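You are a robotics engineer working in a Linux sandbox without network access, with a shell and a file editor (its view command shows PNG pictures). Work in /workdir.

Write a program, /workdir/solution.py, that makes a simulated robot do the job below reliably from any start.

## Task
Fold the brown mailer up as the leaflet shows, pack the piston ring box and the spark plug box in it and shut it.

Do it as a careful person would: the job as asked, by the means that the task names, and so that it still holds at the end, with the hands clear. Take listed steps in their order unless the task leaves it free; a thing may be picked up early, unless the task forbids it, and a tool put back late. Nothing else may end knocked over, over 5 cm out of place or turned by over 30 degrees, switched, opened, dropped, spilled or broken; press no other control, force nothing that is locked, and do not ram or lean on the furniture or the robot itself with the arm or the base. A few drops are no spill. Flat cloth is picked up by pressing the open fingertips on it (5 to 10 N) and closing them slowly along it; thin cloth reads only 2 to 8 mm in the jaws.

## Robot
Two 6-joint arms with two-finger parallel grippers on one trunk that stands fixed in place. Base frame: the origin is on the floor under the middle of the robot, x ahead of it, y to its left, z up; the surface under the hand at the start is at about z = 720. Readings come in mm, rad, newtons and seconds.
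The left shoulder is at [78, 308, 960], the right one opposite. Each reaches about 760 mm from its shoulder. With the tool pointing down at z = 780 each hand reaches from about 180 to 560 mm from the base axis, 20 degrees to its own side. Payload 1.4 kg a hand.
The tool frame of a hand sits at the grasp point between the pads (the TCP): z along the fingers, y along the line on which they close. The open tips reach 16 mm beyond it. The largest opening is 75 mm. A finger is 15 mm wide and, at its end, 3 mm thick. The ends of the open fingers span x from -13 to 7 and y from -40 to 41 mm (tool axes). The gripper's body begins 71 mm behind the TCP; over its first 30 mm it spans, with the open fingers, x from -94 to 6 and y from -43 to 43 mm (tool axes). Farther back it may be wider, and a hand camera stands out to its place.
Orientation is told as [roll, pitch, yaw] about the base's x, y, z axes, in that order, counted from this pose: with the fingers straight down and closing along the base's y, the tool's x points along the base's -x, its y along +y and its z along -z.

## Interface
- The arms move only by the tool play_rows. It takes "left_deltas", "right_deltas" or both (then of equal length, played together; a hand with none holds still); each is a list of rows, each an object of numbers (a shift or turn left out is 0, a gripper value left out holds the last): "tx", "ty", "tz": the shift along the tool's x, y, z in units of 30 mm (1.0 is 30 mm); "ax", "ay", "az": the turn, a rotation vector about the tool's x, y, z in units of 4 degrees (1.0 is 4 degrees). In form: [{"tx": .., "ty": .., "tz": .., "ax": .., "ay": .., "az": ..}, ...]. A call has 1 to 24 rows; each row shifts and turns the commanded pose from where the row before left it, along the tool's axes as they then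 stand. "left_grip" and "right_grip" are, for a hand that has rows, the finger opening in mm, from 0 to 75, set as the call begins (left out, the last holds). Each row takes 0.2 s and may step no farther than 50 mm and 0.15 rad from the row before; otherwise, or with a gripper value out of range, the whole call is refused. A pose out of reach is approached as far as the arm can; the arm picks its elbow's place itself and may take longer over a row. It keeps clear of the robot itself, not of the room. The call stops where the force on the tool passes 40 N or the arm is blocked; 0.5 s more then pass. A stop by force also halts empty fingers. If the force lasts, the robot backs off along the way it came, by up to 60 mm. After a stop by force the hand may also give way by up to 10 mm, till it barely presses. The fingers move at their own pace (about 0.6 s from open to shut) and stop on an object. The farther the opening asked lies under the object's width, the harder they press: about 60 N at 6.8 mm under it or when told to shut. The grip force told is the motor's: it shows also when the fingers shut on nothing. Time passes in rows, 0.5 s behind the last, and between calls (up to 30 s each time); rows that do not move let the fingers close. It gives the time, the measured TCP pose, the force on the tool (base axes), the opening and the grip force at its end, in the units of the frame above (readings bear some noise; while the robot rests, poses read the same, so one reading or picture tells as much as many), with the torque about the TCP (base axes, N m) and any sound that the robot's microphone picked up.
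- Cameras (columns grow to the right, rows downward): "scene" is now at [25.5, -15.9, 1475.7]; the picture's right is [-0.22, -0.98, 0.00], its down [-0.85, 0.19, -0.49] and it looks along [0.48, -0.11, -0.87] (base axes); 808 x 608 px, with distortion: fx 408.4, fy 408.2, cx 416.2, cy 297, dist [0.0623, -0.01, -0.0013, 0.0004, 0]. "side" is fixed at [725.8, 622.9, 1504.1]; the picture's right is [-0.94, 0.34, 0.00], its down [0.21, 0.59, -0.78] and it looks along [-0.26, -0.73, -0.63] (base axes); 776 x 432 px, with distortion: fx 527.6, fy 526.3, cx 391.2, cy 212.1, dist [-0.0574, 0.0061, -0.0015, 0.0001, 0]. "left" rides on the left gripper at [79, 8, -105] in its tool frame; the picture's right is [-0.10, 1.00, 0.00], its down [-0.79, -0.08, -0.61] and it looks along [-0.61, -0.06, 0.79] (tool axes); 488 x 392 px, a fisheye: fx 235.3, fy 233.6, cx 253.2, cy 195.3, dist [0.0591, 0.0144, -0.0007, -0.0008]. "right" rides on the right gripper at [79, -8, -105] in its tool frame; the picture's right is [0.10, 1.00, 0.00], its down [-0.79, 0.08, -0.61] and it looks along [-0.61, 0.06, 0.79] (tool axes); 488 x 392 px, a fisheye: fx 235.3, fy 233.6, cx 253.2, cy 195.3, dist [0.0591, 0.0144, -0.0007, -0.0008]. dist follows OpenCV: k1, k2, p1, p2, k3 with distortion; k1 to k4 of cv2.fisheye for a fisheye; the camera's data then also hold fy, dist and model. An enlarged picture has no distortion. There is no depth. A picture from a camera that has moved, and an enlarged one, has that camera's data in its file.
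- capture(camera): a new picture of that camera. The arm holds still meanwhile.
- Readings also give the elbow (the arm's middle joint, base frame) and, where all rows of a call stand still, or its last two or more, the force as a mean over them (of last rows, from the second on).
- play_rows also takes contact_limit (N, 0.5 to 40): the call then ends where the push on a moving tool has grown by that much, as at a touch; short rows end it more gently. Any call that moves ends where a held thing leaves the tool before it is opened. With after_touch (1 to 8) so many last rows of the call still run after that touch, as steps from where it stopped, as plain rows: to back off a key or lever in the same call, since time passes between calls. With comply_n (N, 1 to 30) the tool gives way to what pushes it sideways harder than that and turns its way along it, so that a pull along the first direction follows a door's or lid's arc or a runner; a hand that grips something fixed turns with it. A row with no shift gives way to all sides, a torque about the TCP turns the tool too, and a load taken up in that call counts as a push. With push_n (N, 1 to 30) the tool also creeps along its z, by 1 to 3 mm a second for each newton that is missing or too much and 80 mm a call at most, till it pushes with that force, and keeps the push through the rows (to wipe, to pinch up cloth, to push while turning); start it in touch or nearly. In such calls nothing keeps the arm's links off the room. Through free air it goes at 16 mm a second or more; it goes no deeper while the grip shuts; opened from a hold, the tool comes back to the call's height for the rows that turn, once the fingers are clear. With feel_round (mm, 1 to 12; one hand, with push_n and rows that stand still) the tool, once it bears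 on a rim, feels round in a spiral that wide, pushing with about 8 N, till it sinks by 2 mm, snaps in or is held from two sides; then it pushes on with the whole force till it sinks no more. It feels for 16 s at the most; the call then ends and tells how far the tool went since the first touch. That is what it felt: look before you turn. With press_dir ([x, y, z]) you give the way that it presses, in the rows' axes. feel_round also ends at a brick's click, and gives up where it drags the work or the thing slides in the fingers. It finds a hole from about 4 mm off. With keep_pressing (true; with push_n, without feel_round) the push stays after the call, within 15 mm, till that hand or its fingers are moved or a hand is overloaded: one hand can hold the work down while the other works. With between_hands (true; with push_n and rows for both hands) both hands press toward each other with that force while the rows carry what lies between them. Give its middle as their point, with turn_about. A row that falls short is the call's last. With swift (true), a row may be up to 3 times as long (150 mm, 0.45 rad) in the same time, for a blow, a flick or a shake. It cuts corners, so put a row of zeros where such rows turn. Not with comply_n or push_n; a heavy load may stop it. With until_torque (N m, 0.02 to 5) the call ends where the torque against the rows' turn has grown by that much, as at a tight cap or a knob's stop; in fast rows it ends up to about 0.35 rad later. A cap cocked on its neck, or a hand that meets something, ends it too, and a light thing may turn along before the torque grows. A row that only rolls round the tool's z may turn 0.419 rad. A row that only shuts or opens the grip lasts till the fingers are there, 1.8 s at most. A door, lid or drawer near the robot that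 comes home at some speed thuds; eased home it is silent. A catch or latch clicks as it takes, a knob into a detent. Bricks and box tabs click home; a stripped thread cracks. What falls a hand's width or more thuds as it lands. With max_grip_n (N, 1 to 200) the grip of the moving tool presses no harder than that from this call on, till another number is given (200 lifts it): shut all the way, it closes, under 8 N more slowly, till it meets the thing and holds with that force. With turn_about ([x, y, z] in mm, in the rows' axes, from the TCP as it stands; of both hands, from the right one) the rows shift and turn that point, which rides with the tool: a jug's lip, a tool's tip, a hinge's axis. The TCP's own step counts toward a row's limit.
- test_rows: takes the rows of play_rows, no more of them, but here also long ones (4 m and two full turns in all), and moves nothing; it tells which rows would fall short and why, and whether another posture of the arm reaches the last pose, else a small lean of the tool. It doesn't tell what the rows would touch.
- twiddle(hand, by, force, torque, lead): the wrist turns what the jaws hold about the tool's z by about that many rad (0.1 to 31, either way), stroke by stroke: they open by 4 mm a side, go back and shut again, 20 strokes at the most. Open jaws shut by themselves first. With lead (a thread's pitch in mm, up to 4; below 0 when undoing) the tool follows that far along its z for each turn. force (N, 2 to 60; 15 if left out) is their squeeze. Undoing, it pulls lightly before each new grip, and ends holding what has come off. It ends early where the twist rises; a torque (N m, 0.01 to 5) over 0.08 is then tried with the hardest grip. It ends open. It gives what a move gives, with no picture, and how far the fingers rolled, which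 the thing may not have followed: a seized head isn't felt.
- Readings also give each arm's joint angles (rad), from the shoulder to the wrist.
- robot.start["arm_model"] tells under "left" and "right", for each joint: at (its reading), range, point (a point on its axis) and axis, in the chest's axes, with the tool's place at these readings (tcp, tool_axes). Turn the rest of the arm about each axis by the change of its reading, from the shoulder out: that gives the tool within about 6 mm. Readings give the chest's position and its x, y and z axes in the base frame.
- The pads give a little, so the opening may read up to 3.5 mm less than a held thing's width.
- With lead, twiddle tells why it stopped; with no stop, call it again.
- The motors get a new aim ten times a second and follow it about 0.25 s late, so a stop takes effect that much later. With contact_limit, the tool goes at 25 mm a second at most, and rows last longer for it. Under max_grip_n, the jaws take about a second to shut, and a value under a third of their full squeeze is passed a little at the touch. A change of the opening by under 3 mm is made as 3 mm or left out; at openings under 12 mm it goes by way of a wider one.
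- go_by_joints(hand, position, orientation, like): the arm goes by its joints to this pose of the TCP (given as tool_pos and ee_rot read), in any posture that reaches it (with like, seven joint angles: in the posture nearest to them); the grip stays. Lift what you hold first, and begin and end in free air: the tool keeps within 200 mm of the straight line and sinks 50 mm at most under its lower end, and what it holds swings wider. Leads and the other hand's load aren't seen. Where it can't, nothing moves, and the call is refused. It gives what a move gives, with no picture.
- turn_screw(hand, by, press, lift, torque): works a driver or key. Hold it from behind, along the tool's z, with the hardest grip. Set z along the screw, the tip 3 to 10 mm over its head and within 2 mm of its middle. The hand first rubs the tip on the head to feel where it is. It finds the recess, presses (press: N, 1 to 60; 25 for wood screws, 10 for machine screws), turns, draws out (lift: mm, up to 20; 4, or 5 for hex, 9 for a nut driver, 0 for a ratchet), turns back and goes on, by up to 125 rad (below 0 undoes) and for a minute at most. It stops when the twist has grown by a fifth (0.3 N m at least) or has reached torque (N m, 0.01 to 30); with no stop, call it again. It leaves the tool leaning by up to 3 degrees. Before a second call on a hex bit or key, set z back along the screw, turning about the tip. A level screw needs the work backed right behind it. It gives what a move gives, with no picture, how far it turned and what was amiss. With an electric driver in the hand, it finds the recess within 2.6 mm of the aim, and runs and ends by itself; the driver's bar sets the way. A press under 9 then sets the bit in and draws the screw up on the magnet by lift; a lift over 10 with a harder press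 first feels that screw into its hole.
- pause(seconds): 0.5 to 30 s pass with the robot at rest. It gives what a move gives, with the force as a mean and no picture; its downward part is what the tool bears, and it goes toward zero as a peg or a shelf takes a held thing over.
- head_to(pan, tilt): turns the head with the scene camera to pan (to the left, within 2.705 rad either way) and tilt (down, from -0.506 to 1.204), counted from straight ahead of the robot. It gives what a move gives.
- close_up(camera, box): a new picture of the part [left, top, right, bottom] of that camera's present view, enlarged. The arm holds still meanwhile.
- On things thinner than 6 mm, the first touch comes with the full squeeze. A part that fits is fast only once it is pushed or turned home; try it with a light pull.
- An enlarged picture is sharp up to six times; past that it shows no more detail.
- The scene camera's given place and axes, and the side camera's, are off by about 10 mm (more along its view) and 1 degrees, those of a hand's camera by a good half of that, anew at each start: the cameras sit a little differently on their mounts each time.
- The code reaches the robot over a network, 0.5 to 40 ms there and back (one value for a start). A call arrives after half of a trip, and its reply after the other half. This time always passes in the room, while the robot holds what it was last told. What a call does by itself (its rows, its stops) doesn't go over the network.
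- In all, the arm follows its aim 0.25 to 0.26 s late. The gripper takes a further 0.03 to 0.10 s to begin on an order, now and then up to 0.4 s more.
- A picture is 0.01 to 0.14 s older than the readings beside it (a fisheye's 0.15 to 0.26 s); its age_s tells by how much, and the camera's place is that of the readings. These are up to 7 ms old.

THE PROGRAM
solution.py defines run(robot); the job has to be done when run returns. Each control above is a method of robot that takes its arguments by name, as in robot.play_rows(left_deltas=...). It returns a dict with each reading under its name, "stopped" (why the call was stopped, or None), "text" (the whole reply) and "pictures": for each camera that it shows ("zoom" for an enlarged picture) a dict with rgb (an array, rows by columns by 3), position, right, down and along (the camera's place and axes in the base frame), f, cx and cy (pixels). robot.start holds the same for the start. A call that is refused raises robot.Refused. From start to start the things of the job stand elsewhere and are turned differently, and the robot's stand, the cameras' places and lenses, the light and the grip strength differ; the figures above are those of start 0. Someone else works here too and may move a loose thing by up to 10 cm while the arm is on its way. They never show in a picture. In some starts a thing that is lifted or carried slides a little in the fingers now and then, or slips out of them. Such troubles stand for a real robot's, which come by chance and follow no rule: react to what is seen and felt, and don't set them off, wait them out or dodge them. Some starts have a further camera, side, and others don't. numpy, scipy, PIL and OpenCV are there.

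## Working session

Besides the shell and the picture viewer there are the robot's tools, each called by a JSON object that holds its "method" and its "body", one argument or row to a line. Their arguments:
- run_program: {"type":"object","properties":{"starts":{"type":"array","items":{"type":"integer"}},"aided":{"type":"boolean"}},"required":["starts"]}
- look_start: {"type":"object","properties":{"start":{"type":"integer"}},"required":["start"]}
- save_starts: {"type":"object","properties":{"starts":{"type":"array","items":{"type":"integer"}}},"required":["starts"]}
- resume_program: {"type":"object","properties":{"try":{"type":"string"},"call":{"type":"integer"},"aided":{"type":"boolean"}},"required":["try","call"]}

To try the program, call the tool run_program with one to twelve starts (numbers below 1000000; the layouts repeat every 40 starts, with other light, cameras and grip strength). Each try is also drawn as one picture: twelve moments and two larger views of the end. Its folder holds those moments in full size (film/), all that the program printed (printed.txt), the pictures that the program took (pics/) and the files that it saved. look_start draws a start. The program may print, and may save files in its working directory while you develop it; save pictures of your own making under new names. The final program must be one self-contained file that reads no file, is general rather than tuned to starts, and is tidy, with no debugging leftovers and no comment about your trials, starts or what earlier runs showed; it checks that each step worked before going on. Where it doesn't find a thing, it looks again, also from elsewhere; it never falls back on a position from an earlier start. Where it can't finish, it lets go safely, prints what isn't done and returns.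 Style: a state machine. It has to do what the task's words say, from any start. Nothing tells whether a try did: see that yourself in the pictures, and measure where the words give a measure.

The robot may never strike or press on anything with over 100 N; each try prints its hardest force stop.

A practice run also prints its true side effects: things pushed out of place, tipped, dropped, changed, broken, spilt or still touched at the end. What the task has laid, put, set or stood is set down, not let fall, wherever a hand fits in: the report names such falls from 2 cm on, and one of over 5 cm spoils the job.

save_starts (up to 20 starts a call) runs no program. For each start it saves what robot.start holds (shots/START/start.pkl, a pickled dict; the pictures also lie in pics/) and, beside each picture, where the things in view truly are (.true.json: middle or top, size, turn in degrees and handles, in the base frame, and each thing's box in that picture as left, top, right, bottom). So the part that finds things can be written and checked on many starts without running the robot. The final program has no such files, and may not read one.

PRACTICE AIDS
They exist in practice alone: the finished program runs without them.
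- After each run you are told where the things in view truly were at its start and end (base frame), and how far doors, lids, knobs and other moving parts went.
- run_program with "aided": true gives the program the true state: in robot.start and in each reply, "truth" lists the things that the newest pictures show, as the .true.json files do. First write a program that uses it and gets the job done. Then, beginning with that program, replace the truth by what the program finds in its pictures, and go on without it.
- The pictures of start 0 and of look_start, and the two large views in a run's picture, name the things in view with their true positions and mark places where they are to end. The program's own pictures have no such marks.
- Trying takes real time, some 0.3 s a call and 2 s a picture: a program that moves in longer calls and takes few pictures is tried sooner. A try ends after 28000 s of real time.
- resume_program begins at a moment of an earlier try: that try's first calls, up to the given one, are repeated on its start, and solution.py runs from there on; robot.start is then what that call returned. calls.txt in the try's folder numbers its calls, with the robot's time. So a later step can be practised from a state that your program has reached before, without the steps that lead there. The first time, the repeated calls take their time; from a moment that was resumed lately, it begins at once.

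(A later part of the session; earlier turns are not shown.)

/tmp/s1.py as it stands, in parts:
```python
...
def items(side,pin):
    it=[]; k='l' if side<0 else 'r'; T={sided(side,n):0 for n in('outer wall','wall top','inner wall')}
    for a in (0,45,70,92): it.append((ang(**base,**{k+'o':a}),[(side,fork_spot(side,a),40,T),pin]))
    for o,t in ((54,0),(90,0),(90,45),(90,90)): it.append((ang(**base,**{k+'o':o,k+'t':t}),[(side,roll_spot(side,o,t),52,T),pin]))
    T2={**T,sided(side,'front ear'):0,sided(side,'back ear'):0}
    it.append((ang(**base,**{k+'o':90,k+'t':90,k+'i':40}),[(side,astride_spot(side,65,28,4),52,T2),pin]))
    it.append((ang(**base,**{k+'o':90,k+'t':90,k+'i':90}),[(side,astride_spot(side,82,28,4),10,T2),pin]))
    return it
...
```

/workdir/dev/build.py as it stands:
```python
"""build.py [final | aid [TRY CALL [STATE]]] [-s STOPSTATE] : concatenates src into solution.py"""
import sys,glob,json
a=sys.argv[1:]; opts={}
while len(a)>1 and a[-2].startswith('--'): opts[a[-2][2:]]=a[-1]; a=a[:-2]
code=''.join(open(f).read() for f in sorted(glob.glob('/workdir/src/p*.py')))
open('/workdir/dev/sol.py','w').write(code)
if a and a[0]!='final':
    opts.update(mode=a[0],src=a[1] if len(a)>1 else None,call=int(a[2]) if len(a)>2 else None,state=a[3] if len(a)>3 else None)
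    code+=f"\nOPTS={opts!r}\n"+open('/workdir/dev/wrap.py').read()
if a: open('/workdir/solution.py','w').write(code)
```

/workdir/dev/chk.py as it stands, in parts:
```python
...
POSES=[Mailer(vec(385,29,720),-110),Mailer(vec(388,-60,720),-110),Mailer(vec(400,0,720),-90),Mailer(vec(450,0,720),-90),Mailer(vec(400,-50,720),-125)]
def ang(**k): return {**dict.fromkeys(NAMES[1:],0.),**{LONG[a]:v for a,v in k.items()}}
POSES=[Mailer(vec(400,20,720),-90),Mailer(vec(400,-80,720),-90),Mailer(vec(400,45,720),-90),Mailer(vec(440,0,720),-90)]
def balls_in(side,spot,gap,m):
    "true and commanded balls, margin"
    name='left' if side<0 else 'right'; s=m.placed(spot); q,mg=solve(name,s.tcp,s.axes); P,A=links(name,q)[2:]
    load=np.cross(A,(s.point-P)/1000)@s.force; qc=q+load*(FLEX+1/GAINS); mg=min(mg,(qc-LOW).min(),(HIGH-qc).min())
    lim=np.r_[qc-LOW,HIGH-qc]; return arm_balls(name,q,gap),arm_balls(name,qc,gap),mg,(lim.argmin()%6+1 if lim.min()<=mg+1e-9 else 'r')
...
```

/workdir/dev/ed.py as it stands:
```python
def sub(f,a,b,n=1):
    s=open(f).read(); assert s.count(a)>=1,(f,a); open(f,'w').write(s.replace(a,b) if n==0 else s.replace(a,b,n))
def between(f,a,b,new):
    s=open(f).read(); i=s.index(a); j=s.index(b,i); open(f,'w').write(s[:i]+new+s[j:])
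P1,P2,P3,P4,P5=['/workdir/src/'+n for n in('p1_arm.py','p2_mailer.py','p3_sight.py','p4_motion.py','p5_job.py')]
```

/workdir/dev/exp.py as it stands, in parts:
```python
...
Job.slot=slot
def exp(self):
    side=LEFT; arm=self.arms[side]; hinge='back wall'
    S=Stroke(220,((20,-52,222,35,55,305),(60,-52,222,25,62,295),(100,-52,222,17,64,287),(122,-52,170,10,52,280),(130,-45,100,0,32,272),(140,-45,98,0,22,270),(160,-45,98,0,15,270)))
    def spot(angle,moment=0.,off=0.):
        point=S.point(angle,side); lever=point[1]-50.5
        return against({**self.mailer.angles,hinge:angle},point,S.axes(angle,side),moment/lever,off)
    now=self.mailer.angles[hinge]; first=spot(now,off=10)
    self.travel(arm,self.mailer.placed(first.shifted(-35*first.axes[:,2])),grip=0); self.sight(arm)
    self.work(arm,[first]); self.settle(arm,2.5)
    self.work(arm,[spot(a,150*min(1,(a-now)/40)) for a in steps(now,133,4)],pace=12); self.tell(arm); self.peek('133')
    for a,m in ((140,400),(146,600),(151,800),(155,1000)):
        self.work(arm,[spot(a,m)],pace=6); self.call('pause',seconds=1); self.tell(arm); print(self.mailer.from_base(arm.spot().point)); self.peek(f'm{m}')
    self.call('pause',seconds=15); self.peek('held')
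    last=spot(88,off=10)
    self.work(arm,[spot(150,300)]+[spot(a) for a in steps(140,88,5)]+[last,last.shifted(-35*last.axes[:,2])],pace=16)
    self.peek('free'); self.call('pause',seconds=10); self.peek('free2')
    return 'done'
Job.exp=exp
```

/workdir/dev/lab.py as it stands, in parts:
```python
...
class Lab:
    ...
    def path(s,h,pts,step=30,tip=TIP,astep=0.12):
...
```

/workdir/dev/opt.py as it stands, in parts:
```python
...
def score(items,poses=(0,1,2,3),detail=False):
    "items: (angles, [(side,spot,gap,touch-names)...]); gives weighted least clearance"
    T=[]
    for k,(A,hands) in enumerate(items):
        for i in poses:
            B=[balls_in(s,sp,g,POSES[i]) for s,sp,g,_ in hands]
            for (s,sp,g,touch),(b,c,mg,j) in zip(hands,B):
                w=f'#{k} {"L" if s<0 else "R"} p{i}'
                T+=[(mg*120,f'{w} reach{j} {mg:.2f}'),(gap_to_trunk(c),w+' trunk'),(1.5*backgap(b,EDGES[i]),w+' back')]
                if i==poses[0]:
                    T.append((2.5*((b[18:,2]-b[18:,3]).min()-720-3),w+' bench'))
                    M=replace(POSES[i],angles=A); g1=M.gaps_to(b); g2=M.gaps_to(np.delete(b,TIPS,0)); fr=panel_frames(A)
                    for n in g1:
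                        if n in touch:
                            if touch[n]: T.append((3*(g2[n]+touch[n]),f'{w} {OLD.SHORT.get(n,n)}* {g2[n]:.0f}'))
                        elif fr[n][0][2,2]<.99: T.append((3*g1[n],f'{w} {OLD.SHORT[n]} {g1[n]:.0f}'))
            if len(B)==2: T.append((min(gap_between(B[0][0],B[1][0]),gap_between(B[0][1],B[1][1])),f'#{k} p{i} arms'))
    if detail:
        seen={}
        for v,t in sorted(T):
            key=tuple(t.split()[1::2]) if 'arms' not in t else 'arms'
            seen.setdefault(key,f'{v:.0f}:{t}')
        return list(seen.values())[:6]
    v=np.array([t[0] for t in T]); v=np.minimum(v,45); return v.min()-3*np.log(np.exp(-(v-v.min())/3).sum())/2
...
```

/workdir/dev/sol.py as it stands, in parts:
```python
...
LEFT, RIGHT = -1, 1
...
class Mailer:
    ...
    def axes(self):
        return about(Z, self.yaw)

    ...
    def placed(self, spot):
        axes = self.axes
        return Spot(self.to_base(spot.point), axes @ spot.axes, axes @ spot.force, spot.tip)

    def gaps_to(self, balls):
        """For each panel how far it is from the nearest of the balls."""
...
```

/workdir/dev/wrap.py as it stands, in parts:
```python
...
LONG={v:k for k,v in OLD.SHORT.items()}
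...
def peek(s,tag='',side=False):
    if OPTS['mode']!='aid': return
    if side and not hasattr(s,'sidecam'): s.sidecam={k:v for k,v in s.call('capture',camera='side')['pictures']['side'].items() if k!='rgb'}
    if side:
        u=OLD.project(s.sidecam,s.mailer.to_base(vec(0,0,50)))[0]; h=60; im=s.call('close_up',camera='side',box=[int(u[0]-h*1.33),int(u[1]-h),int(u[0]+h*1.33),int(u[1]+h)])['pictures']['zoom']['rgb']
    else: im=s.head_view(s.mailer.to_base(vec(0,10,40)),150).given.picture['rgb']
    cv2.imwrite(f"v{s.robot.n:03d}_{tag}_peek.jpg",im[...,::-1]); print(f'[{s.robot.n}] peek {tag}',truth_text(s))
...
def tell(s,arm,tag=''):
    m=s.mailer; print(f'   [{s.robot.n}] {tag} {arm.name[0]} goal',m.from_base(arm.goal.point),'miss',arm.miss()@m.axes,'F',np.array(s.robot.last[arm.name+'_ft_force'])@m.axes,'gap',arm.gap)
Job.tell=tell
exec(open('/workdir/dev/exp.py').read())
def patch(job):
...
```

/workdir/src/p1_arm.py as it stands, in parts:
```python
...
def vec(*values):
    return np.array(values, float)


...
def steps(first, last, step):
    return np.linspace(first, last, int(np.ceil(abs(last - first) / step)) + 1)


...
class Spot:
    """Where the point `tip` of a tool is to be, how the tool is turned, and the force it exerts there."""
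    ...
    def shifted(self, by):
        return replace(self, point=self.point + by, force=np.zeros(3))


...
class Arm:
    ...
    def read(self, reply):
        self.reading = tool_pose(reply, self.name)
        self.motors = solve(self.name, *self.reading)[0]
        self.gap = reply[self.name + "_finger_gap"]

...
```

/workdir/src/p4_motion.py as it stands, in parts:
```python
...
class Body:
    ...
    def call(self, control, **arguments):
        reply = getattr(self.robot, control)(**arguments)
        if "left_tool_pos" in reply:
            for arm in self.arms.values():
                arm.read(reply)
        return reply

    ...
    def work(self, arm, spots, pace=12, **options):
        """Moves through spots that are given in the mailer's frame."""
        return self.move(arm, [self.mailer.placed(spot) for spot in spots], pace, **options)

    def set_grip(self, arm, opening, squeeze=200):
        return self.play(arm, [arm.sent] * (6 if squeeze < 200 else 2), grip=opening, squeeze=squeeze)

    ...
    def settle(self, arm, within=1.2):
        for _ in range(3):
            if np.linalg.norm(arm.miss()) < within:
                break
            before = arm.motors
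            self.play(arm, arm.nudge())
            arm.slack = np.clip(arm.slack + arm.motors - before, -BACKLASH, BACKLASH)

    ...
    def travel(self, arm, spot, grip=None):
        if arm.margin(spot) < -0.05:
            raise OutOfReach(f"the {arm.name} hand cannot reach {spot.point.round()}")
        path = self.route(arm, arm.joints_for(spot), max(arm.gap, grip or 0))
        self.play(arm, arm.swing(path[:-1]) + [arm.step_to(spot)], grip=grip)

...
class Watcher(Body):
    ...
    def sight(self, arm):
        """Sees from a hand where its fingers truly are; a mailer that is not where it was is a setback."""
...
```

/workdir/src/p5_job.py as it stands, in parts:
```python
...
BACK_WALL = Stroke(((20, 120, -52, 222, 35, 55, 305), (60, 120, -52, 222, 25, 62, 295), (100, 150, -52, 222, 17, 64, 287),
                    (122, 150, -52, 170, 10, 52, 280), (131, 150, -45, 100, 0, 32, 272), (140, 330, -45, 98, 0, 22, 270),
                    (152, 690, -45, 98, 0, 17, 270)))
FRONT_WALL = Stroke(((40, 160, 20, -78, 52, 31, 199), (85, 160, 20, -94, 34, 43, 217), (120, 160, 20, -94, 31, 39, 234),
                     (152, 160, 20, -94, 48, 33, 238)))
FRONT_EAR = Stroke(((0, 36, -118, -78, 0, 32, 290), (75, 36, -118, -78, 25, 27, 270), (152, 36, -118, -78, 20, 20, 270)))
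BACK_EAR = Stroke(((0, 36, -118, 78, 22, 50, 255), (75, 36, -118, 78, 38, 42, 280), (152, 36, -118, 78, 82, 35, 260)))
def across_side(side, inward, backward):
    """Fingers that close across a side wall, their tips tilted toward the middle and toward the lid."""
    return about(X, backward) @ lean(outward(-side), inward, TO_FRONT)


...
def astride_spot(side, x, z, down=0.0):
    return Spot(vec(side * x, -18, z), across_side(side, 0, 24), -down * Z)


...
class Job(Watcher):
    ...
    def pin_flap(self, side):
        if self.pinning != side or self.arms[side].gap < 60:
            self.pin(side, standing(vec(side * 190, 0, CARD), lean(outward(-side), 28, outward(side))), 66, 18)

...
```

View /workdir/view/a.png

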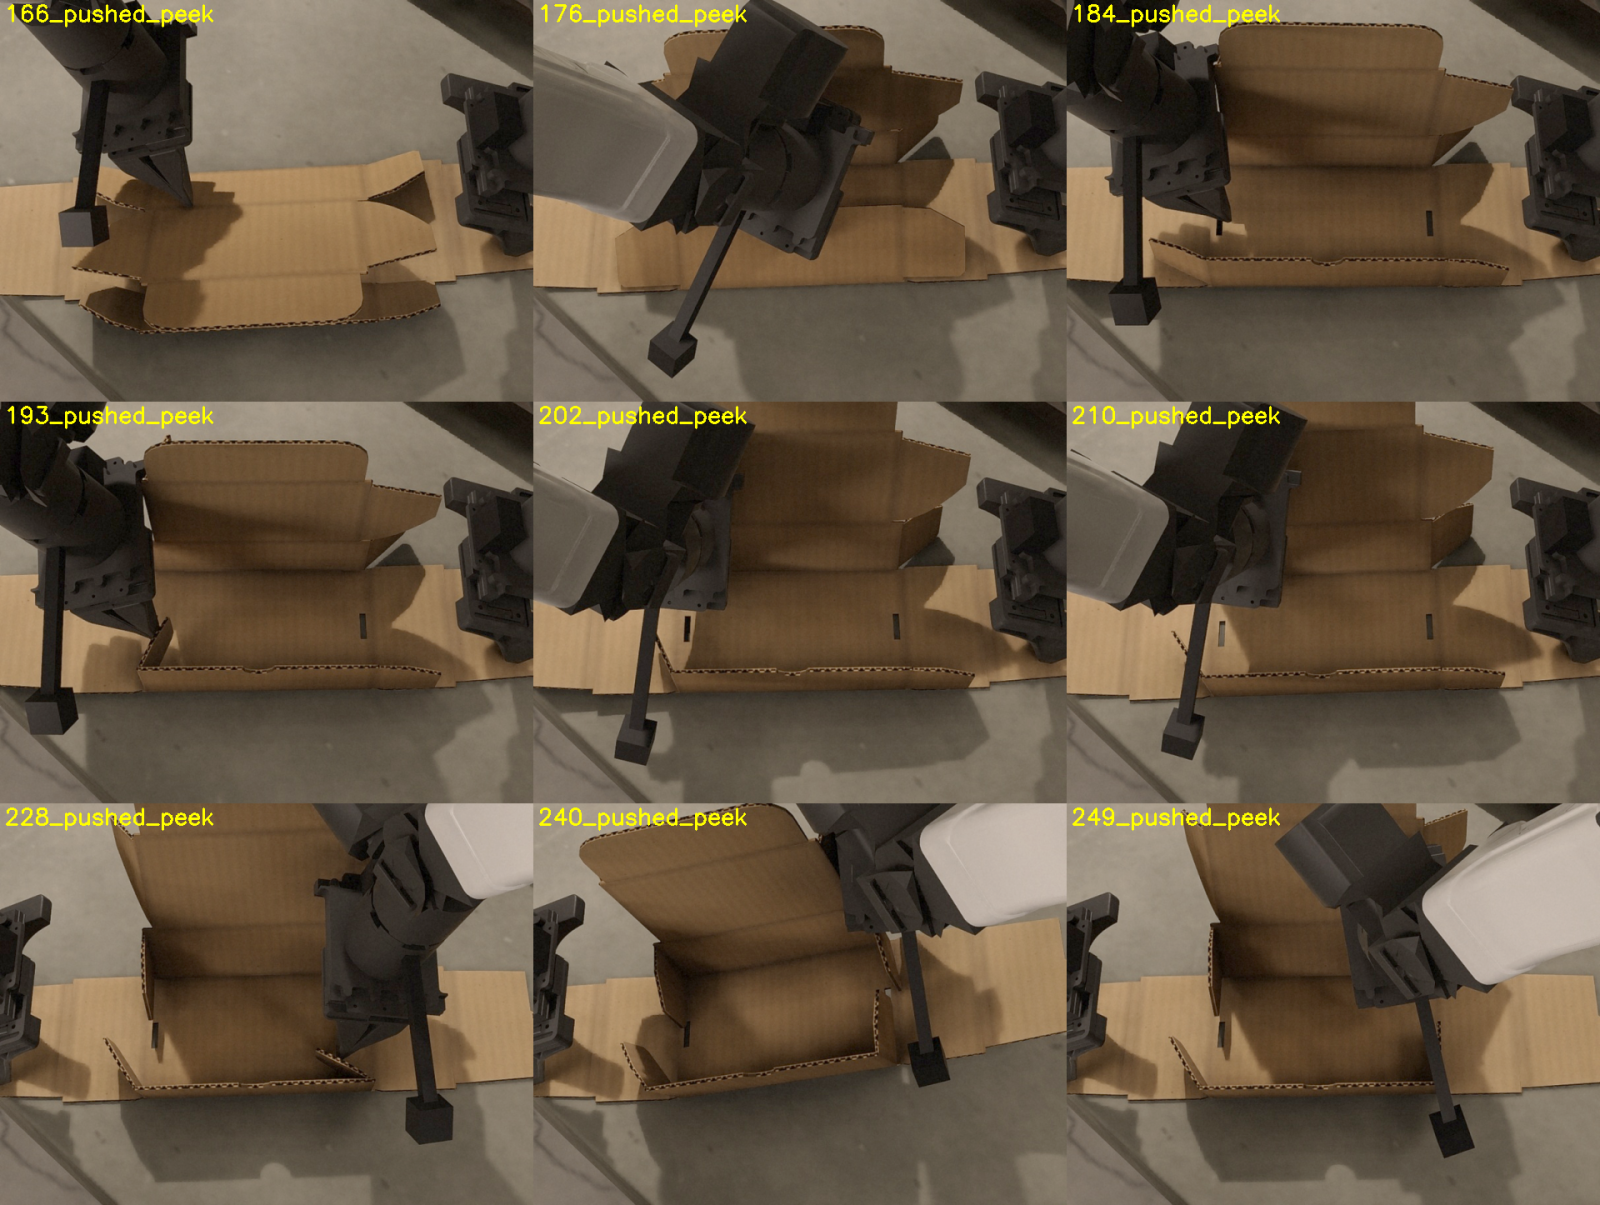

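```bash
cd /workdir; cat > /tmp/e.py <<'EOF'
import sys; sys.path.insert(0,'/workdir/dev')
from ed import *
between(P5,"        for gap in (42, 32","    def roll_right",'''        for gap, x in ((38, 72), (25, 78)):
            self.set_grip(arm, gap)
            self.work(arm, [astride_spot(side, x, 30)])
            self.peek("closing")
        for force in (10, 20, 40):
            self.set_grip(arm, 0, squeeze=force)
            self.tell(arm, "squeezed")
            self.peek("squeezed")
        self.set_grip(arm, 0, squeeze=8)
        self.work(arm, [astride_spot(side, 81.5, 25, 14)], pace=5)
        self.tell(arm, "pressed")
        self.peek("pressed")
        self.work(arm, [astride_spot(side, 81.5, 28)], pace=5)
        self.set_grip(arm, 30)
        self.peek("opened")

''')
EOF
python3 /tmp/e.py; python3 dev/build.py aid 059_start5 282; OMP_NUM_THREADS=1 python3 dev/dry.py
```

```text
== roll_right
  [284] r n6 reach 1.12 trunk 56 other 13 z 105 [ 63. -18.  34.]
  [285] r n2 reach 1.12 trunk 56 other 13 z 105 [ 63. -18.  34.]
dry ok 13 calls 0.1 s
```

{"method": "resume_program", "body": {
  "try": "059_start5",
  "call": 282,
  "aided": true
}}

```text
start 5: the program ran to its end; ended at 651 s after 24 calls; force stops 0; side effects: spares mailer front is still touched; spares mailer right inner is still touched; picture: runs/060_start5/film.png
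truly, at the start (base frame, mm): brown mailer middle [341.0, -71.0, 721.0], turned -121.0 degrees; piston ring box middle [530.0, 145.0, 728.0], turned -90.0 degrees; brown mailer inside top [344.0, -73.0, 723.0], turned -121.0 degrees; spark plug box middle [362.0, 154.0, 730.0], turned 167.0 degrees; brown mailer right back ear middle [353.0, -201.0, 721.0], turned to 0.0 degrees (shut 90.0, open 0.0); brown mailer right lid wing middle [426.0, -236.0, 721.0], turned to 0.0 degrees (shut 90.0, open 0.0); brown mailer back wall middle [409.0, -113.0, 721.0], turned to -0.0 degrees (shut 90.0, open 0.0); brown mailer lid middle [476.0, -154.0, 721.0], turned to -0.0 degrees (shut 90.0, open 0.0); brown mailer right outer wall middle [280.0, -170.0, 721.0], turned to -0.0 degrees (shut 90.0, open 0.0); brown mailer right wall top middle [263.0, -198.0, 721.0], turned to -0.0 degrees (shut 90.0, open 0.0); brown mailer right inner wall middle [247.0, -225.0, 721.0], turned to -0.0 degrees (shut 90.0, open 0.0); brown mailer tuck flap middle [540.0, -193.0, 721.0], turned to -0.0 degrees (shut 90.0, open 0.0); lapping stick middle [350.0, -370.0, 729.0], turned -127.0 degrees; brown mailer left inner wall middle [435.0, 83.0, 721.0], turned to -0.0 degrees (shut 90.0, open 0.0); brown mailer left lid wing middle [526.0, -72.0, 721.0], turned to 0.0 degrees (shut 90.0, open 0.0); brown mailer left back ear middle [462.0, -23.0, 721.0], turned to 0.0 degrees (shut 90.0, open 0.0)
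truly, at the end (base frame, mm): brown mailer middle [397.0, 25.0, 722.0], turned -92.0 degrees; piston ring box middle [573.0, 386.0, 728.0], turned 9.0 degrees; brown mailer inside top [401.0, 25.0, 723.0], turned -92.0 degrees; spark plug box middle [625.0, 284.0, 730.0], turned 177.0 degrees; brown mailer right front ear middle [363.0, -56.0, 751.0], turned to 89.3 degrees (shut 90.0, open 0.0); brown mailer right inner wall middle [394.0, -42.0, 755.0], turned to 63.9 degrees (shut 90.0, open 0.0); brown mailer right wall top middle [393.0, -59.0, 781.0], turned to 90.3 degrees (shut 90.0, open 0.0); brown mailer right outer wall middle [393.0, -61.0, 751.0], turned to 88.6 degrees (shut 90.0, open 0.0); brown mailer left front ear middle [367.0, 120.0, 750.0], turned to 57.7 degrees (shut 90.0, open 0.0); brown mailer right back ear middle [423.0, -59.0, 750.0], turned to 89.3 degrees (shut 90.0, open 0.0); brown mailer front wall middle [345.0, 27.0, 751.0], turned to 87.1 degrees (shut 90.0, open 0.0); brown mailer left back ear middle [429.0, 106.0, 750.0], turned to 91.5 degrees (shut 90.0, open 0.0); brown mailer left outer wall middle [401.0, 140.0, 724.0], turned to 4.7 degrees (shut 90.0, open 0.0); brown mailer back wall middle [448.0, 23.0, 751.0], turned to 87.6 degrees (shut 90.0, open 0.0); brown mailer right lid wing middle [464.0, -66.0, 829.0], turned to -49.1 degrees (shut 90.0, open 0.0); brown mailer left wall top middle [402.0, 173.0, 727.0], turned to 0.2 degrees (shut 90.0, open 0.0)
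truly, parts that move: brown mailer right back ear turns from 90 (shut) to 0 (open) degrees: 0 at the start, -77.2 to 144.8 on the way, 89.3 at the end; brown mailer right lid wing turns from 90 (shut) to 0 (open) degrees: 0 at the start, -85.4 to 1.2 on the way, -49.1 at the end; brown mailer back wall turns from 90 (shut) to 0 (open) degrees: -0 at the start, -0 to 162.1 on the way, 87.6 at the end; brown mailer lid turns from 90 (shut) to 0 (open) degrees: -0 at the start, -1.3 to 1.7 on the way, 0.6 at the end; brown mailer right outer wall turns from 90 (shut) to 0 (open) degrees: -0 at the start, -0.2 to 90.4 on the way, 88.6 at the end; brown mailer right wall top turns from 90 (shut) to 0 (open) degrees: -0 at the start, -0.2 to 99.1 on the way, 90.3 at the end; brown mailer right inner wall turns from 90 (shut) to 0 (open) degrees: -0 at the start, -0 to 73.8 on the way, 63.9 at the end; brown mailer tuck flap turns from 90 (shut) to 0 (open) degrees: -0 at the start, -0 to 0.2 on the way, 0.2 at the end
== [282] roll_right
[286] peek t90 box 397,25,0 -92 t0 | F=87 B=88 lfe=58 lbe=92 lo=5 rfe=89 rbe=89 ro=87 rt=82 ri=9 rw=-49
   [287] astride r goal [ 63. -18.  34.] miss [0.1 0.9 2.8] F [1.5 0.5 3.2] gap 51.9
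[288] peek astride box 397,25,0 -92 t0 | F=87 B=88 lfe=58 lbe=92 lo=5 rfe=89 rbe=89 ro=89 rt=98 ri=32 rw=-49
[291] peek closing box 397,25,1 -92 t0 | F=87 B=88 lfe=58 lbe=92 lo=5 rfe=90 rbe=90 ro=90 rt=99 ri=38 rw=-49
[294] peek closing box 397,25,1 -92 t0 | F=87 B=88 lfe=58 lbe=92 lo=5 rfe=90 rbe=90 ro=90 rt=99 ri=54 rw=-49
   [295] squeezed r goal [ 78. -18.  30.] miss [3.2 1.5 1.8] F [-0.6 -0.5  0.7] gap 20.2
[296] peek squeezed box 397,25,0 -92 t0 | F=87 B=88 lfe=58 lbe=92 lo=5 rfe=89 rbe=89 ro=89 rt=98 ri=62 rw=-49
   [297] squeezed r goal [ 78. -18.  30.] miss [3.4 1.5 1.7] F [-0.9  1.4  0. ] gap 19.5
[298] peek squeezed box 397,25,0 -92 t0 | F=87 B=88 lfe=58 lbe=92 lo=5 rfe=90 rbe=90 ro=90 rt=95 ri=66 rw=-49
   [299] squeezed r goal [ 78. -18.  30.] miss [3.2 1.4 1.7] F [ 1.8 -0.5  0. ] gap 18.2
[300] peek squeezed box 397,25,0 -92 t0 | F=87 B=88 lfe=58 lbe=92 lo=5 rfe=90 rbe=90 ro=90 rt=89 ri=74 rw=-49
   [302] pressed r goal [ 81.5 -18.   25. ] miss [ 9.5 -1.3 -5.7] F [ 0.3 -1.6 19.3] gap 19.0
[303] peek pressed box 397,25,0 -92 t0 | F=87 B=88 lfe=58 lbe=92 lo=5 rfe=89 rbe=89 ro=89 rt=93 ri=70 rw=-49
[306] peek opened box 397,25,1 -92 t0 | F=87 B=88 lfe=58 lbe=92 lo=5 rfe=89 rbe=89 ro=89 rt=90 ri=64 rw=-49
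```

```bash
cd /workdir; cat > /tmp/e.py <<'EOF'
import sys; sys.path.insert(0,'/workdir/dev')
from ed import *
sub(P5,"return Spot(vec(side * x, -18, z), across_side(side, 0, 24), -down * Z)","return Spot(vec(side * x, np.interp(z, (10, 34), (-13, -18)), z), across_side(side, 0, 24), -down * Z)")
between(P5,"        for gap, x in ((38","    def roll_right",'''        self.set_grip(arm, 42)
        self.work(arm, [astride_spot(side, 70, 32)])
        self.set_grip(arm, 31)
        self.work(arm, [astride_spot(side, 73, 30), astride_spot(side, 75, 12)], pace=6)
        self.settle(arm, 2)
        self.tell(arm, "low")
        self.peek("low")
        for force in (10, 20, 40):
            self.set_grip(arm, 0, squeeze=force)
            self.tell(arm, "squeezed")
            self.peek("squeezed")
        self.work(arm, [astride_spot(side, 81.5, 12)], pace=5)
        self.set_grip(arm, 0, squeeze=3)
        self.peek("relaxed")
        self.work(arm, [astride_spot(side, 81.5, 10, 8)], pace=5)
        self.tell(arm, "pressed")
        self.peek("pressed")
        self.work(arm, [astride_spot(side, 81.5, 12)], pace=5)
        self.set_grip(arm, 14)
        self.peek("opened")
        self.set_grip(arm, 30)
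        self.peek("opened")

''')
EOF
python3 /tmp/e.py; python3 dev/build.py aid 059_start5 282; OMP_NUM_THREADS=1 python3 dev/dry.py
```

```text
== roll_right
  [284] r n6 reach 1.12 trunk 56 other 13 z 105 [ 63. -18.  34.]
  [285] r n2 reach 1.12 trunk 56 other 13 z 105 [ 63. -18.  34.]
dry ok 15 calls 0.1 s
```

{"method": "resume_program", "body": {
  "try": "059_start5",
  "call": 282,
  "aided": true
}}

```text
start 5: the program ran to its end; ended at 656 s after 31 calls; force stops 0; side effects: spares mailer front is still touched; picture: runs/061_start5/film.png
truly, at the start (base frame, mm): brown mailer middle [341.0, -71.0, 721.0], turned -121.0 degrees; piston ring box middle [530.0, 145.0, 728.0], turned -90.0 degrees; brown mailer inside top [344.0, -73.0, 723.0], turned -121.0 degrees; spark plug box middle [362.0, 154.0, 730.0], turned 167.0 degrees; brown mailer right back ear middle [353.0, -201.0, 721.0], turned to 0.0 degrees (shut 90.0, open 0.0); brown mailer right lid wing middle [426.0, -236.0, 721.0], turned to 0.0 degrees (shut 90.0, open 0.0); brown mailer back wall middle [409.0, -113.0, 721.0], turned to -0.0 degrees (shut 90.0, open 0.0); brown mailer lid middle [476.0, -154.0, 721.0], turned to -0.0 degrees (shut 90.0, open 0.0); brown mailer right outer wall middle [280.0, -170.0, 721.0], turned to -0.0 degrees (shut 90.0, open 0.0); brown mailer right wall top middle [263.0, -198.0, 721.0], turned to -0.0 degrees (shut 90.0, open 0.0); brown mailer right inner wall middle [247.0, -225.0, 721.0], turned to -0.0 degrees (shut 90.0, open 0.0); brown mailer tuck flap middle [540.0, -193.0, 721.0], turned to -0.0 degrees (shut 90.0, open 0.0); lapping stick middle [350.0, -370.0, 729.0], turned -127.0 degrees; brown mailer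 left inner wall middle [435.0, 83.0, 721.0], turned to -0.0 degrees (shut 90.0, open 0.0); brown mailer left lid wing middle [526.0, -72.0, 721.0], turned to 0.0 degrees (shut 90.0, open 0.0); brown mailer left back ear middle [462.0, -23.0, 721.0], turned to 0.0 degrees (shut 90.0, open 0.0)
truly, at the end (base frame, mm): brown mailer middle [396.0, 25.0, 722.0], turned -92.0 degrees; piston ring box middle [573.0, 386.0, 728.0], turned 9.0 degrees; brown mailer inside top [400.0, 25.0, 723.0], turned -92.0 degrees; spark plug box middle [625.0, 284.0, 730.0], turned 177.0 degrees; brown mailer right front ear middle [363.0, -56.0, 751.0], turned to 89.4 degrees (shut 90.0, open 0.0); brown mailer right outer wall middle [393.0, -61.0, 752.0], turned to 89.6 degrees (shut 90.0, open 0.0); brown mailer right inner wall middle [393.0, -54.0, 753.0], turned to 97.4 degrees (shut 90.0, open 0.0); brown mailer right wall top middle [393.0, -58.0, 781.0], turned to 81.8 degrees (shut 90.0, open 0.0); brown mailer right back ear middle [422.0, -59.0, 751.0], turned to 89.4 degrees (shut 90.0, open 0.0); brown mailer left front ear middle [367.0, 120.0, 750.0], turned to 57.7 degrees (shut 90.0, open 0.0); brown mailer front wall middle [345.0, 27.0, 751.0], turned to 87.6 degrees (shut 90.0, open 0.0); brown mailer left back ear middle [429.0, 106.0, 751.0], turned to 91.4 degrees (shut 90.0, open 0.0); brown mailer left outer wall middle [401.0, 140.0, 724.0], turned to 4.6 degrees (shut 90.0, open 0.0); brown mailer back wall middle [448.0, 23.0, 752.0], turned to 88.3 degrees (shut 90.0, open 0.0); brown mailer left wall top middle [402.0, 173.0, 727.0], turned to 0.2 degrees (shut 90.0, open 0.0); brown mailer right lid wing middle [462.0, -66.0, 830.0], turned to -49.1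 degrees (shut 90.0, open 0.0)
truly, parts that move: brown mailer right back ear turns from 90 (shut) to 0 (open) degrees: 0 at the start, 0 to 90 on the way, 89.4 at the end; brown mailer right lid wing turns from 90 (shut) to 0 (open) degrees: 0 at the start, -49.1 to 0 on the way, -49.1 at the end; brown mailer back wall turns from 90 (shut) to 0 (open) degrees: -0 at the start, -0 to 88.3 on the way, 88.3 at the end; brown mailer lid turns from 90 (shut) to 0 (open) degrees: -0 at the start, -0 to 0.6 on the way, 0.6 at the end; brown mailer right outer wall turns from 90 (shut) to 0 (open) degrees: -0 at the start, -0 to 90.4 on the way, 89.6 at the end; brown mailer right wall top turns from 90 (shut) to 0 (open) degrees: -0 at the start, -0 to 99.2 on the way, 81.8 at the end; brown mailer right inner wall turns from 90 (shut) to 0 (open) degrees: -0 at the start, -0 to 110.5 on the way, 97.4 at the end; brown mailer tuck flap turns from 90 (shut) to 0 (open) degrees: -0 at the start, -0 to -0 on the way, -0 at the end
== [282] roll_right
[287] peek t90 box 397,25,1 -92 t0 | F=87 B=88 lfe=58 lbe=92 lo=5 rfe=90 rbe=90 ro=90 rt=80 ri=8 rw=-49
   [288] astride r goal [ 63. -18.  34.] miss [-0.5  1.9  3.2] F [0.9 0.2 2. ] gap 51.9
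[289] peek astride box 397,25,0 -92 t0 | F=87 B=88 lfe=58 lbe=92 lo=5 rfe=90 rbe=90 ro=90 rt=99 ri=31 rw=-49
   [296] low r goal [ 75.  -13.4  12. ] miss [ 1.5 -0.3 -1.7] F [-2.5  1.9 -1.9] gap 29.5
[297] peek low box 397,25,0 -92 t0 | F=87 B=88 lfe=58 lbe=92 lo=5 rfe=89 rbe=89 ro=89 rt=98 ri=62 rw=-49
   [298] squeezed r goal [ 75.  -13.4  12. ] miss [ 2.   0.  -1.7] F [-3.2  0.3  0.3] gap 23.5
[299] peek squeezed box 397,25,0 -92 t0 | F=87 B=88 lfe=58 lbe=92 lo=5 rfe=89 rbe=89 ro=89 rt=93 ri=70 rw=-49
   [300] squeezed r goal [ 75.  -13.4  12. ] miss [-4.6 -0.1 -1.8] F [-2.4  0.4  0.2] gap 9.1
[301] peek squeezed box 397,25,1 -92 t0 | F=87 B=88 lfe=58 lbe=92 lo=5 rfe=90 rbe=90 ro=90 rt=71 ri=110 rw=-49
   [302] squeezed r goal [ 75.  -13.4  12. ] miss [-4.5 -0.1 -1.8] F [-1.8  0.1 -0.2] gap 8.5
[303] peek squeezed box 397,25,0 -92 t0 | F=87 B=88 lfe=58 lbe=92 lo=5 rfe=90 rbe=90 ro=90 rt=70 ri=110 rw=-49
[306] peek relaxed box 397,25,0 -92 t0 | F=87 B=88 lfe=58 lbe=92 lo=5 rfe=90 rbe=90 ro=90 rt=70 ri=110 rw=-49
   [307] TEXT heard: click
   [307] pressed r goal [ 81.5 -13.   10. ] miss [ 3.9 -0.7  0.5] F [-0.   0.6  7.7] gap 9.2
[308] peek pressed box 397,25,0 -92 t0 | F=87 B=88 lfe=58 lbe=92 lo=5 rfe=89 rbe=89 ro=90 rt=82 ri=98 rw=-49
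[311] peek opened box 397,25,1 -92 t0 | F=88 B=88 lfe=58 lbe=91 lo=5 rfe=89 rbe=89 ro=90 rt=82 ri=97 rw=-49
[313] peek opened box 396,25,1 -92 t0 | F=88 B=88 lfe=58 lbe=91 lo=5 rfe=89 rbe=89 ro=90 rt=82 ri=97 rw=-49
```

```bash
cd /workdir
sed -n 1,14p runs/059*/log.txt | cut -c1-250; cat > /tmp/e.py <<'EOF'
import sys; sys.path.insert(0,'/workdir/dev')
from ed import *
s=open('/workdir/dev/exp.py').read()
s=s[:s.index('def exp(self)')]
s+='''def exp(self):
    side=LEFT; hinge='back wall'; self.pin_flap(RIGHT); arm=self.arms[side]
    def spot(angle,effort=0.,off=0.): return BACK_WALL.spot(side,hinge,{**self.mailer.angles,hinge:angle},effort,off)
    now=self.mailer.angles[hinge]; first=spot(now,off=10)
    self.travel(arm,self.mailer.placed(first.shifted(-35*first.axes[:,2])),grip=0); self.sight(arm)
    self.work(arm,[first]); self.settle(arm,2.5)
    self.work(arm,[spot(a,min(1,(a-now)/40)) for a in steps(now,137,5)],pace=14)
    for a in (137,140,143,146):
        self.work(arm,[spot(a,1)],pace=6); self.tell(arm); self.peek(f'a{a}')
        for t in (3,9): self.call('pause',seconds=t); self.peek(f'+{t}')
        self.tell(arm)
    last=spot(88,off=10)
    self.work(arm,[spot(146,.4)]+[spot(a) for a in steps(140,88,5)]+[last,last.shifted(-35*last.axes[:,2])],pace=16)
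    self.peek('free')
    return 'done'
Job.exp=exp
'''
open('/workdir/dev/exp.py','w').write(s)
EOF
python3 /tmp/e.py; python3 dev/build.py aid 048_start5 153 exp; OMP_NUM_THREADS=1 python3 dev/dry.py
```

```text
[154] r n8 goal [ 0.4 -4.9 17.8] ff [0. 0. 0.] miss [-1.5  1.9  0.9] rot [0.2 0.7 0.4] F [ 0.4 -0.2 -1.4] g 0.0 | lead [ 0.4 -0.8 -0.6  0.6  0.4  0.8] lack [-0.3 -0.1  0.1 -0.7 -0.6 -0.4]
[155] l n18 goal [-215.  -20.  150.] ff [0. 0. 0.] miss [ 0.6 -0.8  0.9] rot [ 0.4  0.1 -0.3] F [ 0.4  0.1 -0.6] g 19.9 | lead [ 0.4 -0.8 -0.6  0.6  0.4 -0.8] lack [ 0.2 -0.6  0.6 -0.4  0.2 -0. ]
[156] r n16 goal [201.7  -0.   24.9] ff [0. 0. 0.] miss [-0.1 -0.   0.7] rot [-0.3  0.1 -0.1] F [ 0.7 -0.7  0.9] g 65.9 | lead [-0.4  0.8  0.6 -0.6 -0.4 -0.8] lack [-0.1  0.  -0.3  0.5 -0.2  0. ]
[157] sight r 0.73 corr [-1.7 -4.  -0.3]
[158] r n2 goal [190.   -0.    9.8] ff [0. 0. 0.] miss [-0.9  2.9  1.3] rot [0.1 0.1 0.2] F [0.1 0.1 1.1] g 65.9 | lead [ 0.4  0.8 -0.  -0.6  0.4  0.8] lack [-0.   0.2 -0.8  0.5 -0.1 -0.2]
[159] r n1 goal [190.   -0.    9.8] ff [0. 0. 0.] miss [-1.2 -1.9 -0.1] rot [-0.5  0.1 -0.6] F [ 0.9 -1.5  0.3] g 65.9 | lead [ 0.4  1.  -1.   0.5  0.4 -0.7] lack [ 0.2 -0.   0.1  0.  -0.1  0.8]
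[160] r n8 goal [190.   -0.    2.8] ff [  0.   0. -18.] miss [-1.5 -2.2  0.5] rot [-0.4  0.7  0.1] F [ 0.5  0.5 20.1] g 65.7 | lead [ 0.4  0.8  0.2 -0.6  0.4 -0.7] lack [-0.1 -0.1  0.2  0.1 -0.8 -0. ]
[161] l n18 goal [-80.8 106.2 184.4] ff [0. 0. 0.] miss [ 0.6 -0.7  0.1] rot [ 0.3 -0.1 -0.1] F [1.1 0.3 0.7] g 0.0 | lead [-0.4  0.8  0.6 -0.6 -0.4  0.8] lack [ 0.1 -0.1  0.4 -0.6 -0.1  0.1]
[162] sight l 0.72 corr [-1.7  1.6  2.6]
[163] l n3 goal [-52.  117.8 168.4] ff [0. 0. 0.] miss [0.5 0.2 0.4] rot [0.4 0.2 0. ] F [-0.7 -1.7  0.6] g 0.0 | lead [ 0.4  0.8 -0.6 -0.6  0.4  0.8] lack [ 0.1 -0.2  0.2 -0.3  0.2 -0.1]
[164] l n24 goal [-45.   10.8  27.9] ff [ -0.   -6.8 -12.8] miss [  1.2  -8.7 -19.3] rot [0.7 8.9 0. ] F [-1.3  1.9  6.5] g 0.0 | lead [ 0.4  0.8 -0.6  0.6  0.4  0.8] lack [ 3.8  1.5 -0.7  0.9  9.   2.8]
[165] l n5 goal [-45.   10.8  27.9] ff [ -0.   -6.8 -12.8] miss [  2.8  -0.7 -11.8] rot [ 1.   0.7 -0.4] F [-3.2  6.9 18.6] g 0.0 | lead [ 0.4  0.8 -0.6  0.6  0.4  0.8] lack [ 0.8  0.9  1.  -2.6  1.1  0.3]
[168] l n24 goal [-81.5  64.5 189.4] ff [0. 0. 0.] miss [ 0.4 -1.5  2.1] rot [-0.1 -0.1 -0.1] F [-0.1  2.1 -1. ] g 0.0 | lead [-0.4 -0.8  0.6  0.6 -0.4 -0.8] lack [ 0.1 -0.4  0.1  0.4 -0.1 -0. ]
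[171] l n24 goal [   8.9 -124.4   48.6] ff [0. 0. 0.] miss [   0.3   -6.3 -152.2] rot [ 3.1  3.  -3.4] F [2.5 1.6 0.2] g 0.0 | lead [ 0.4  0.8  0.6 -0.6  0.4 -0.8] lack [  2.9  19.1  18.3 -37.    3.4  -2.6]
== exp
dry ok 15 calls 0.4 s
```

{"method": "resume_program", "body": {
  "try": "048_start5",
  "call": 153,
  "aided": true
}}

```text
start 5: the program ran to its end; ended at 375 s after 39 calls; force stops 0; side effects: spares mailer right inner is still touched; picture: runs/062_start5/film.png
truly, at the start (base frame, mm): brown mailer middle [341.0, -71.0, 721.0], turned -121.0 degrees; piston ring box middle [530.0, 145.0, 728.0], turned -90.0 degrees; brown mailer inside top [344.0, -73.0, 723.0], turned -121.0 degrees; spark plug box middle [362.0, 154.0, 730.0], turned 167.0 degrees; brown mailer right back ear middle [353.0, -201.0, 721.0], turned to 0.0 degrees (shut 90.0, open 0.0); brown mailer right lid wing middle [426.0, -236.0, 721.0], turned to 0.0 degrees (shut 90.0, open 0.0); brown mailer back wall middle [409.0, -113.0, 721.0], turned to -0.0 degrees (shut 90.0, open 0.0); brown mailer lid middle [476.0, -154.0, 721.0], turned to -0.0 degrees (shut 90.0, open 0.0); brown mailer right outer wall middle [280.0, -170.0, 721.0], turned to -0.0 degrees (shut 90.0, open 0.0); brown mailer right wall top middle [263.0, -198.0, 721.0], turned to -0.0 degrees (shut 90.0, open 0.0); brown mailer right inner wall middle [247.0, -225.0, 721.0], turned to -0.0 degrees (shut 90.0, open 0.0); brown mailer tuck flap middle [540.0, -193.0, 721.0], turned to -0.0 degrees (shut 90.0, open 0.0); lapping stick middle [350.0, -370.0, 729.0], turned -127.0 degrees; brown mailer left inner wall middle [435.0, 83.0, 721.0], turned to -0.0 degrees (shut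 90.0, open 0.0); brown mailer left lid wing middle [526.0, -72.0, 721.0], turned to 0.0 degrees (shut 90.0, open 0.0); brown mailer left back ear middle [462.0, -23.0, 721.0], turned to 0.0 degrees (shut 90.0, open 0.0)
truly, at the end (base frame, mm): brown mailer middle [392.0, 22.0, 722.0], turned -90.0 degrees; piston ring box middle [573.0, 386.0, 728.0], turned 9.0 degrees; brown mailer inside top [396.0, 22.0, 723.0], turned -90.0 degrees; spark plug box middle [625.0, 284.0, 730.0], turned 177.0 degrees; brown mailer right inner wall middle [390.0, -158.0, 721.0], turned to 0.2 degrees (shut 90.0, open 0.0); brown mailer right wall top middle [391.0, -126.0, 721.0], turned to -0.2 degrees (shut 90.0, open 0.0); brown mailer right outer wall middle [391.0, -94.0, 722.0], turned to -0.1 degrees (shut 90.0, open 0.0); brown mailer left lid wing middle [427.0, 118.0, 828.0], turned to 0.0 degrees (shut 90.0, open 0.0); brown mailer tuck flap middle [415.0, 22.0, 902.0], turned to 0.2 degrees (shut 90.0, open 0.0); brown mailer right front ear middle [319.0, -82.0, 740.0], turned to 0.9 degrees (shut 90.0, open 0.0); brown mailer right back ear middle [452.0, -78.0, 751.0], turned to -39.7 degrees (shut 90.0, open 0.0); brown mailer lid middle [427.0, 22.0, 828.0], turned to 1.2 degrees (shut 90.0, open 0.0); brown mailer right lid wing middle [426.0, -74.0, 828.0], turned to 0.0 degrees (shut 90.0, open 0.0); brown mailer left back ear middle [453.0, 121.0, 751.0], turned to -39.6 degrees (shut 90.0, open 0.0); brown mailer back wall middle [438.0, 22.0, 751.0], turned to 97.7 degrees (shut 90.0, open 0.0); lapping stick middle [350.0, -370.0, 729.0], turned -127.0 degrees
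truly, parts that move: brown mailer right back ear turns from 90 (shut) to 0 (open) degrees: 0 at the start, -71.3 to 0 on the way, -39.7 at the end; brown mailer right lid wing turns from 90 (shut) to 0 (open) degrees: 0 at the start, 0 to 0 on the way, 0 at the end; brown mailer back wall turns from 90 (shut) to 0 (open) degrees: -0 at the start, -0 to 160.2 on the way, 97.7 at the end; brown mailer lid turns from 90 (shut) to 0 (open) degrees: -0 at the start, -0 to 4.2 on the way, 1.2 at the end; brown mailer right outer wall turns from 90 (shut) to 0 (open) degrees: -0 at the start, -0.1 to 0.4 on the way, -0.1 at the end; brown mailer right wall top turns from 90 (shut) to 0 (open) degrees: -0 at the start, -0.2 to -0 on the way, -0.2 at the end; brown mailer right inner wall turns from 90 (shut) to 0 (open) degrees: -0 at the start, -0 to 0.2 on the way, 0.2 at the end; brown mailer tuck flap turns from 90 (shut) to 0 (open) degrees: -0 at the start, -0 to 0.2 on the way, 0.2 at the end
== [153] exp
   [160] pin r goal [190.   -0.    2.8] miss [-1.7 -0.5  0.6] F [-0.2  1.6 23.3] gap 65.8
   [166]  l goal [-45.   19.5  38.8] miss [ 0.9  4.3 -4.8] F [-0.5  2.6  5.8] gap 0.0
[167] peek a137 box 392,22,1 -91 t0 | F=41 B=139 lfe=19 lbe=-5 rbe=-5
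[169] peek +3 box 392,22,1 -91 t0 | F=41 B=141 lfe=19 lbe=-10 rbe=-9
[171] peek +9 box 392,22,1 -91 t0 | F=41 B=142 lfe=19 lbe=-14 rbe=-12
   [171]  l goal [-45.   19.5  38.8] miss [ 1.   6.4 -2.7] F [-0.5  2.2  5.2] gap 0.0
   [172]  l goal [-45.   17.9  36.5] miss [-1.5  5.6 -3.5] F [-0.3  2.5  8.1] gap 0.0
[173] peek a140 box 392,22,1 -91 t0 | F=41 B=144 lfe=19 lbe=-16 rbe=-15
[175] peek +3 box 392,22,1 -91 t0 | F=41 B=145 lfe=19 lbe=-21 rbe=-20
[177] peek +9 box 392,22,1 -91 t0 | F=41 B=146 lfe=19 lbe=-23 rbe=-23
   [177]  l goal [-45.   17.9  36.5] miss [-0.3  7.4 -1.8] F [-0.9  3.4  6.3] gap 0.0
   [178]  l goal [-45.   16.   34.5] miss [-0.6  5.5 -2.9] F [-0.2  4.8  9.8] gap 0.0
[179] peek a143 box 392,22,1 -91 t0 | F=41 B=148 lfe=19 lbe=-25 rbe=-25
[181] peek +3 box 392,22,1 -91 t0 | F=41 B=149 lfe=19 lbe=-29 rbe=-29
[183] peek +9 box 392,22,1 -90 t0 | F=41 B=150 lfe=19 lbe=-36 rbe=-36
   [183]  l goal [-45.   16.   34.5] miss [ 0.7  7.1 -0.8] F [0.3 4.3 8.5] gap 0.0
   [184]  l goal [-45.   14.1  32.4] miss [-0.   5.6 -2. ] F [ 0.   5.7 10.8] gap 0.0
[185] peek a146 box 392,22,1 -90 t0 | F=41 B=151 lfe=19 lbe=-38 rbe=-39
[187] peek +3 box 392,22,1 -90 t0 | F=41 B=156 lfe=19 lbe=-55 rbe=-55
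[189] peek +9 box 392,22,1 -90 t0 | F=41 B=160 lfe=19 lbe=-71 rbe=-71
   [189]  l goal [-45.   14.1  32.4] miss [4.3 9.6 5.8] F [0.8 5.8 7.5] gap 0.0
[192] peek free box 392,22,1 -90 t0 | B=98 lbe=-40 rbe=-40
```

```bash
cd /workdir; cat > /tmp/s.py <<'EOF'
import sys; sys.path.insert(0,'/workdir/dev')
from opt import *
def gaps(stroke,short,angs,B,**kw):
    for side in (LEFT,):
        hinge=LONG[short]
        for a in angs:
            A=ang(F=84,B=B,**{short:a},**kw); sp=stroke.spot(side,hinge,A,1)
            b,c,mg,j=balls_in(side,sp,0,POSES[0]); g=replace(POSES[0],angles=A).gaps_to(b)
            print(short,B,a,f'{mg:.2f}',{OLD.SHORT[k]:round(v) for k,v in g.items() if v<25})
for B in (83,72):
    gaps(FRONT_EAR,'lfe',(0,40,75,110,150),B,lbe=-10)
    gaps(BACK_EAR,'lbe',(-20,0,40,75,110,150),B,lfe=86)
gaps(FRONT_WALL,'F',(),72)
for a in (40,60,85,120,140):
    A=ang(F=a,B=72); sp=FRONT_WALL.spot(LEFT,'front wall',A,1); b,c,mg,j=balls_in(LEFT,sp,0,POSES[0]); g=replace(POSES[0],angles=A).gaps_to(b)
    print('F',a,f'{mg:.2f}',{OLD.SHORT[k]:round(v) for k,v in g.items() if v<25})
EOF
python3 dev/build.py; OMP_NUM_THREADS=1 python3 /tmp/s.py
```

```text
lfe 83 0 0.82 {'lfe': 4}
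lfe 83 40 0.89 {'lfe': 3, 'lw': 24}
lfe 83 75 0.92 {'lfe': 0, 'lw': 8}
lfe 83 110 1.02 {'lid': 8, 'tf': 14, 'lfe': 1, 'lw': 1}
lfe 83 150 1.08 {'F': 16, 'lid': 10, 'tf': 4, 'lfe': 2, 'lw': 7}
lbe 83 -20 0.79 {'lbe': 3, 'lw': 14}
lbe 83 0 0.78 {'lbe': 2, 'lw': 21}
lbe 83 40 0.88 {'lbe': 1, 'lw': 17}
lbe 83 75 0.78 {'lfe': 24, 'lbe': 2, 'lw': 8}
lbe 83 110 0.75 {'lid': 16, 'tf': 23, 'lfe': 8, 'lbe': 1, 'lw': 4}
lbe 83 150 0.97 {'B': 21, 'lid': -1, 'tf': 9, 'lbe': 4, 'lw': 3}
lfe 72 0 0.82 {'lfe': 4}
lfe 72 40 0.89 {'lfe': 3}
lfe 72 75 0.92 {'lfe': 0}
lfe 72 110 1.02 {'lfe': 1, 'lw': 21}
lfe 72 150 1.08 {'F': 16, 'lfe': 2}
lbe 72 -20 0.79 {'lbe': 3, 'lw': 10}
lbe 72 0 0.77 {'lbe': 1, 'lw': 16}
lbe 72 40 0.92 {'lbe': 0, 'lw': 21}
lbe 72 75 0.81 {'lbe': 2, 'lw': 16}
lbe 72 110 0.78 {'lfe': 17, 'lbe': 1, 'lw': 23}
lbe 72 150 1.00 {'B': 21, 'lid': 19, 'lbe': 3, 'lw': 21}
F 40 0.80 {'F': -1}
F 60 0.72 {'F': 1}
F 85 0.68 {'F': 1}
F 120 0.87 {'F': 2}
F 140 0.96 {'F': 1}
```

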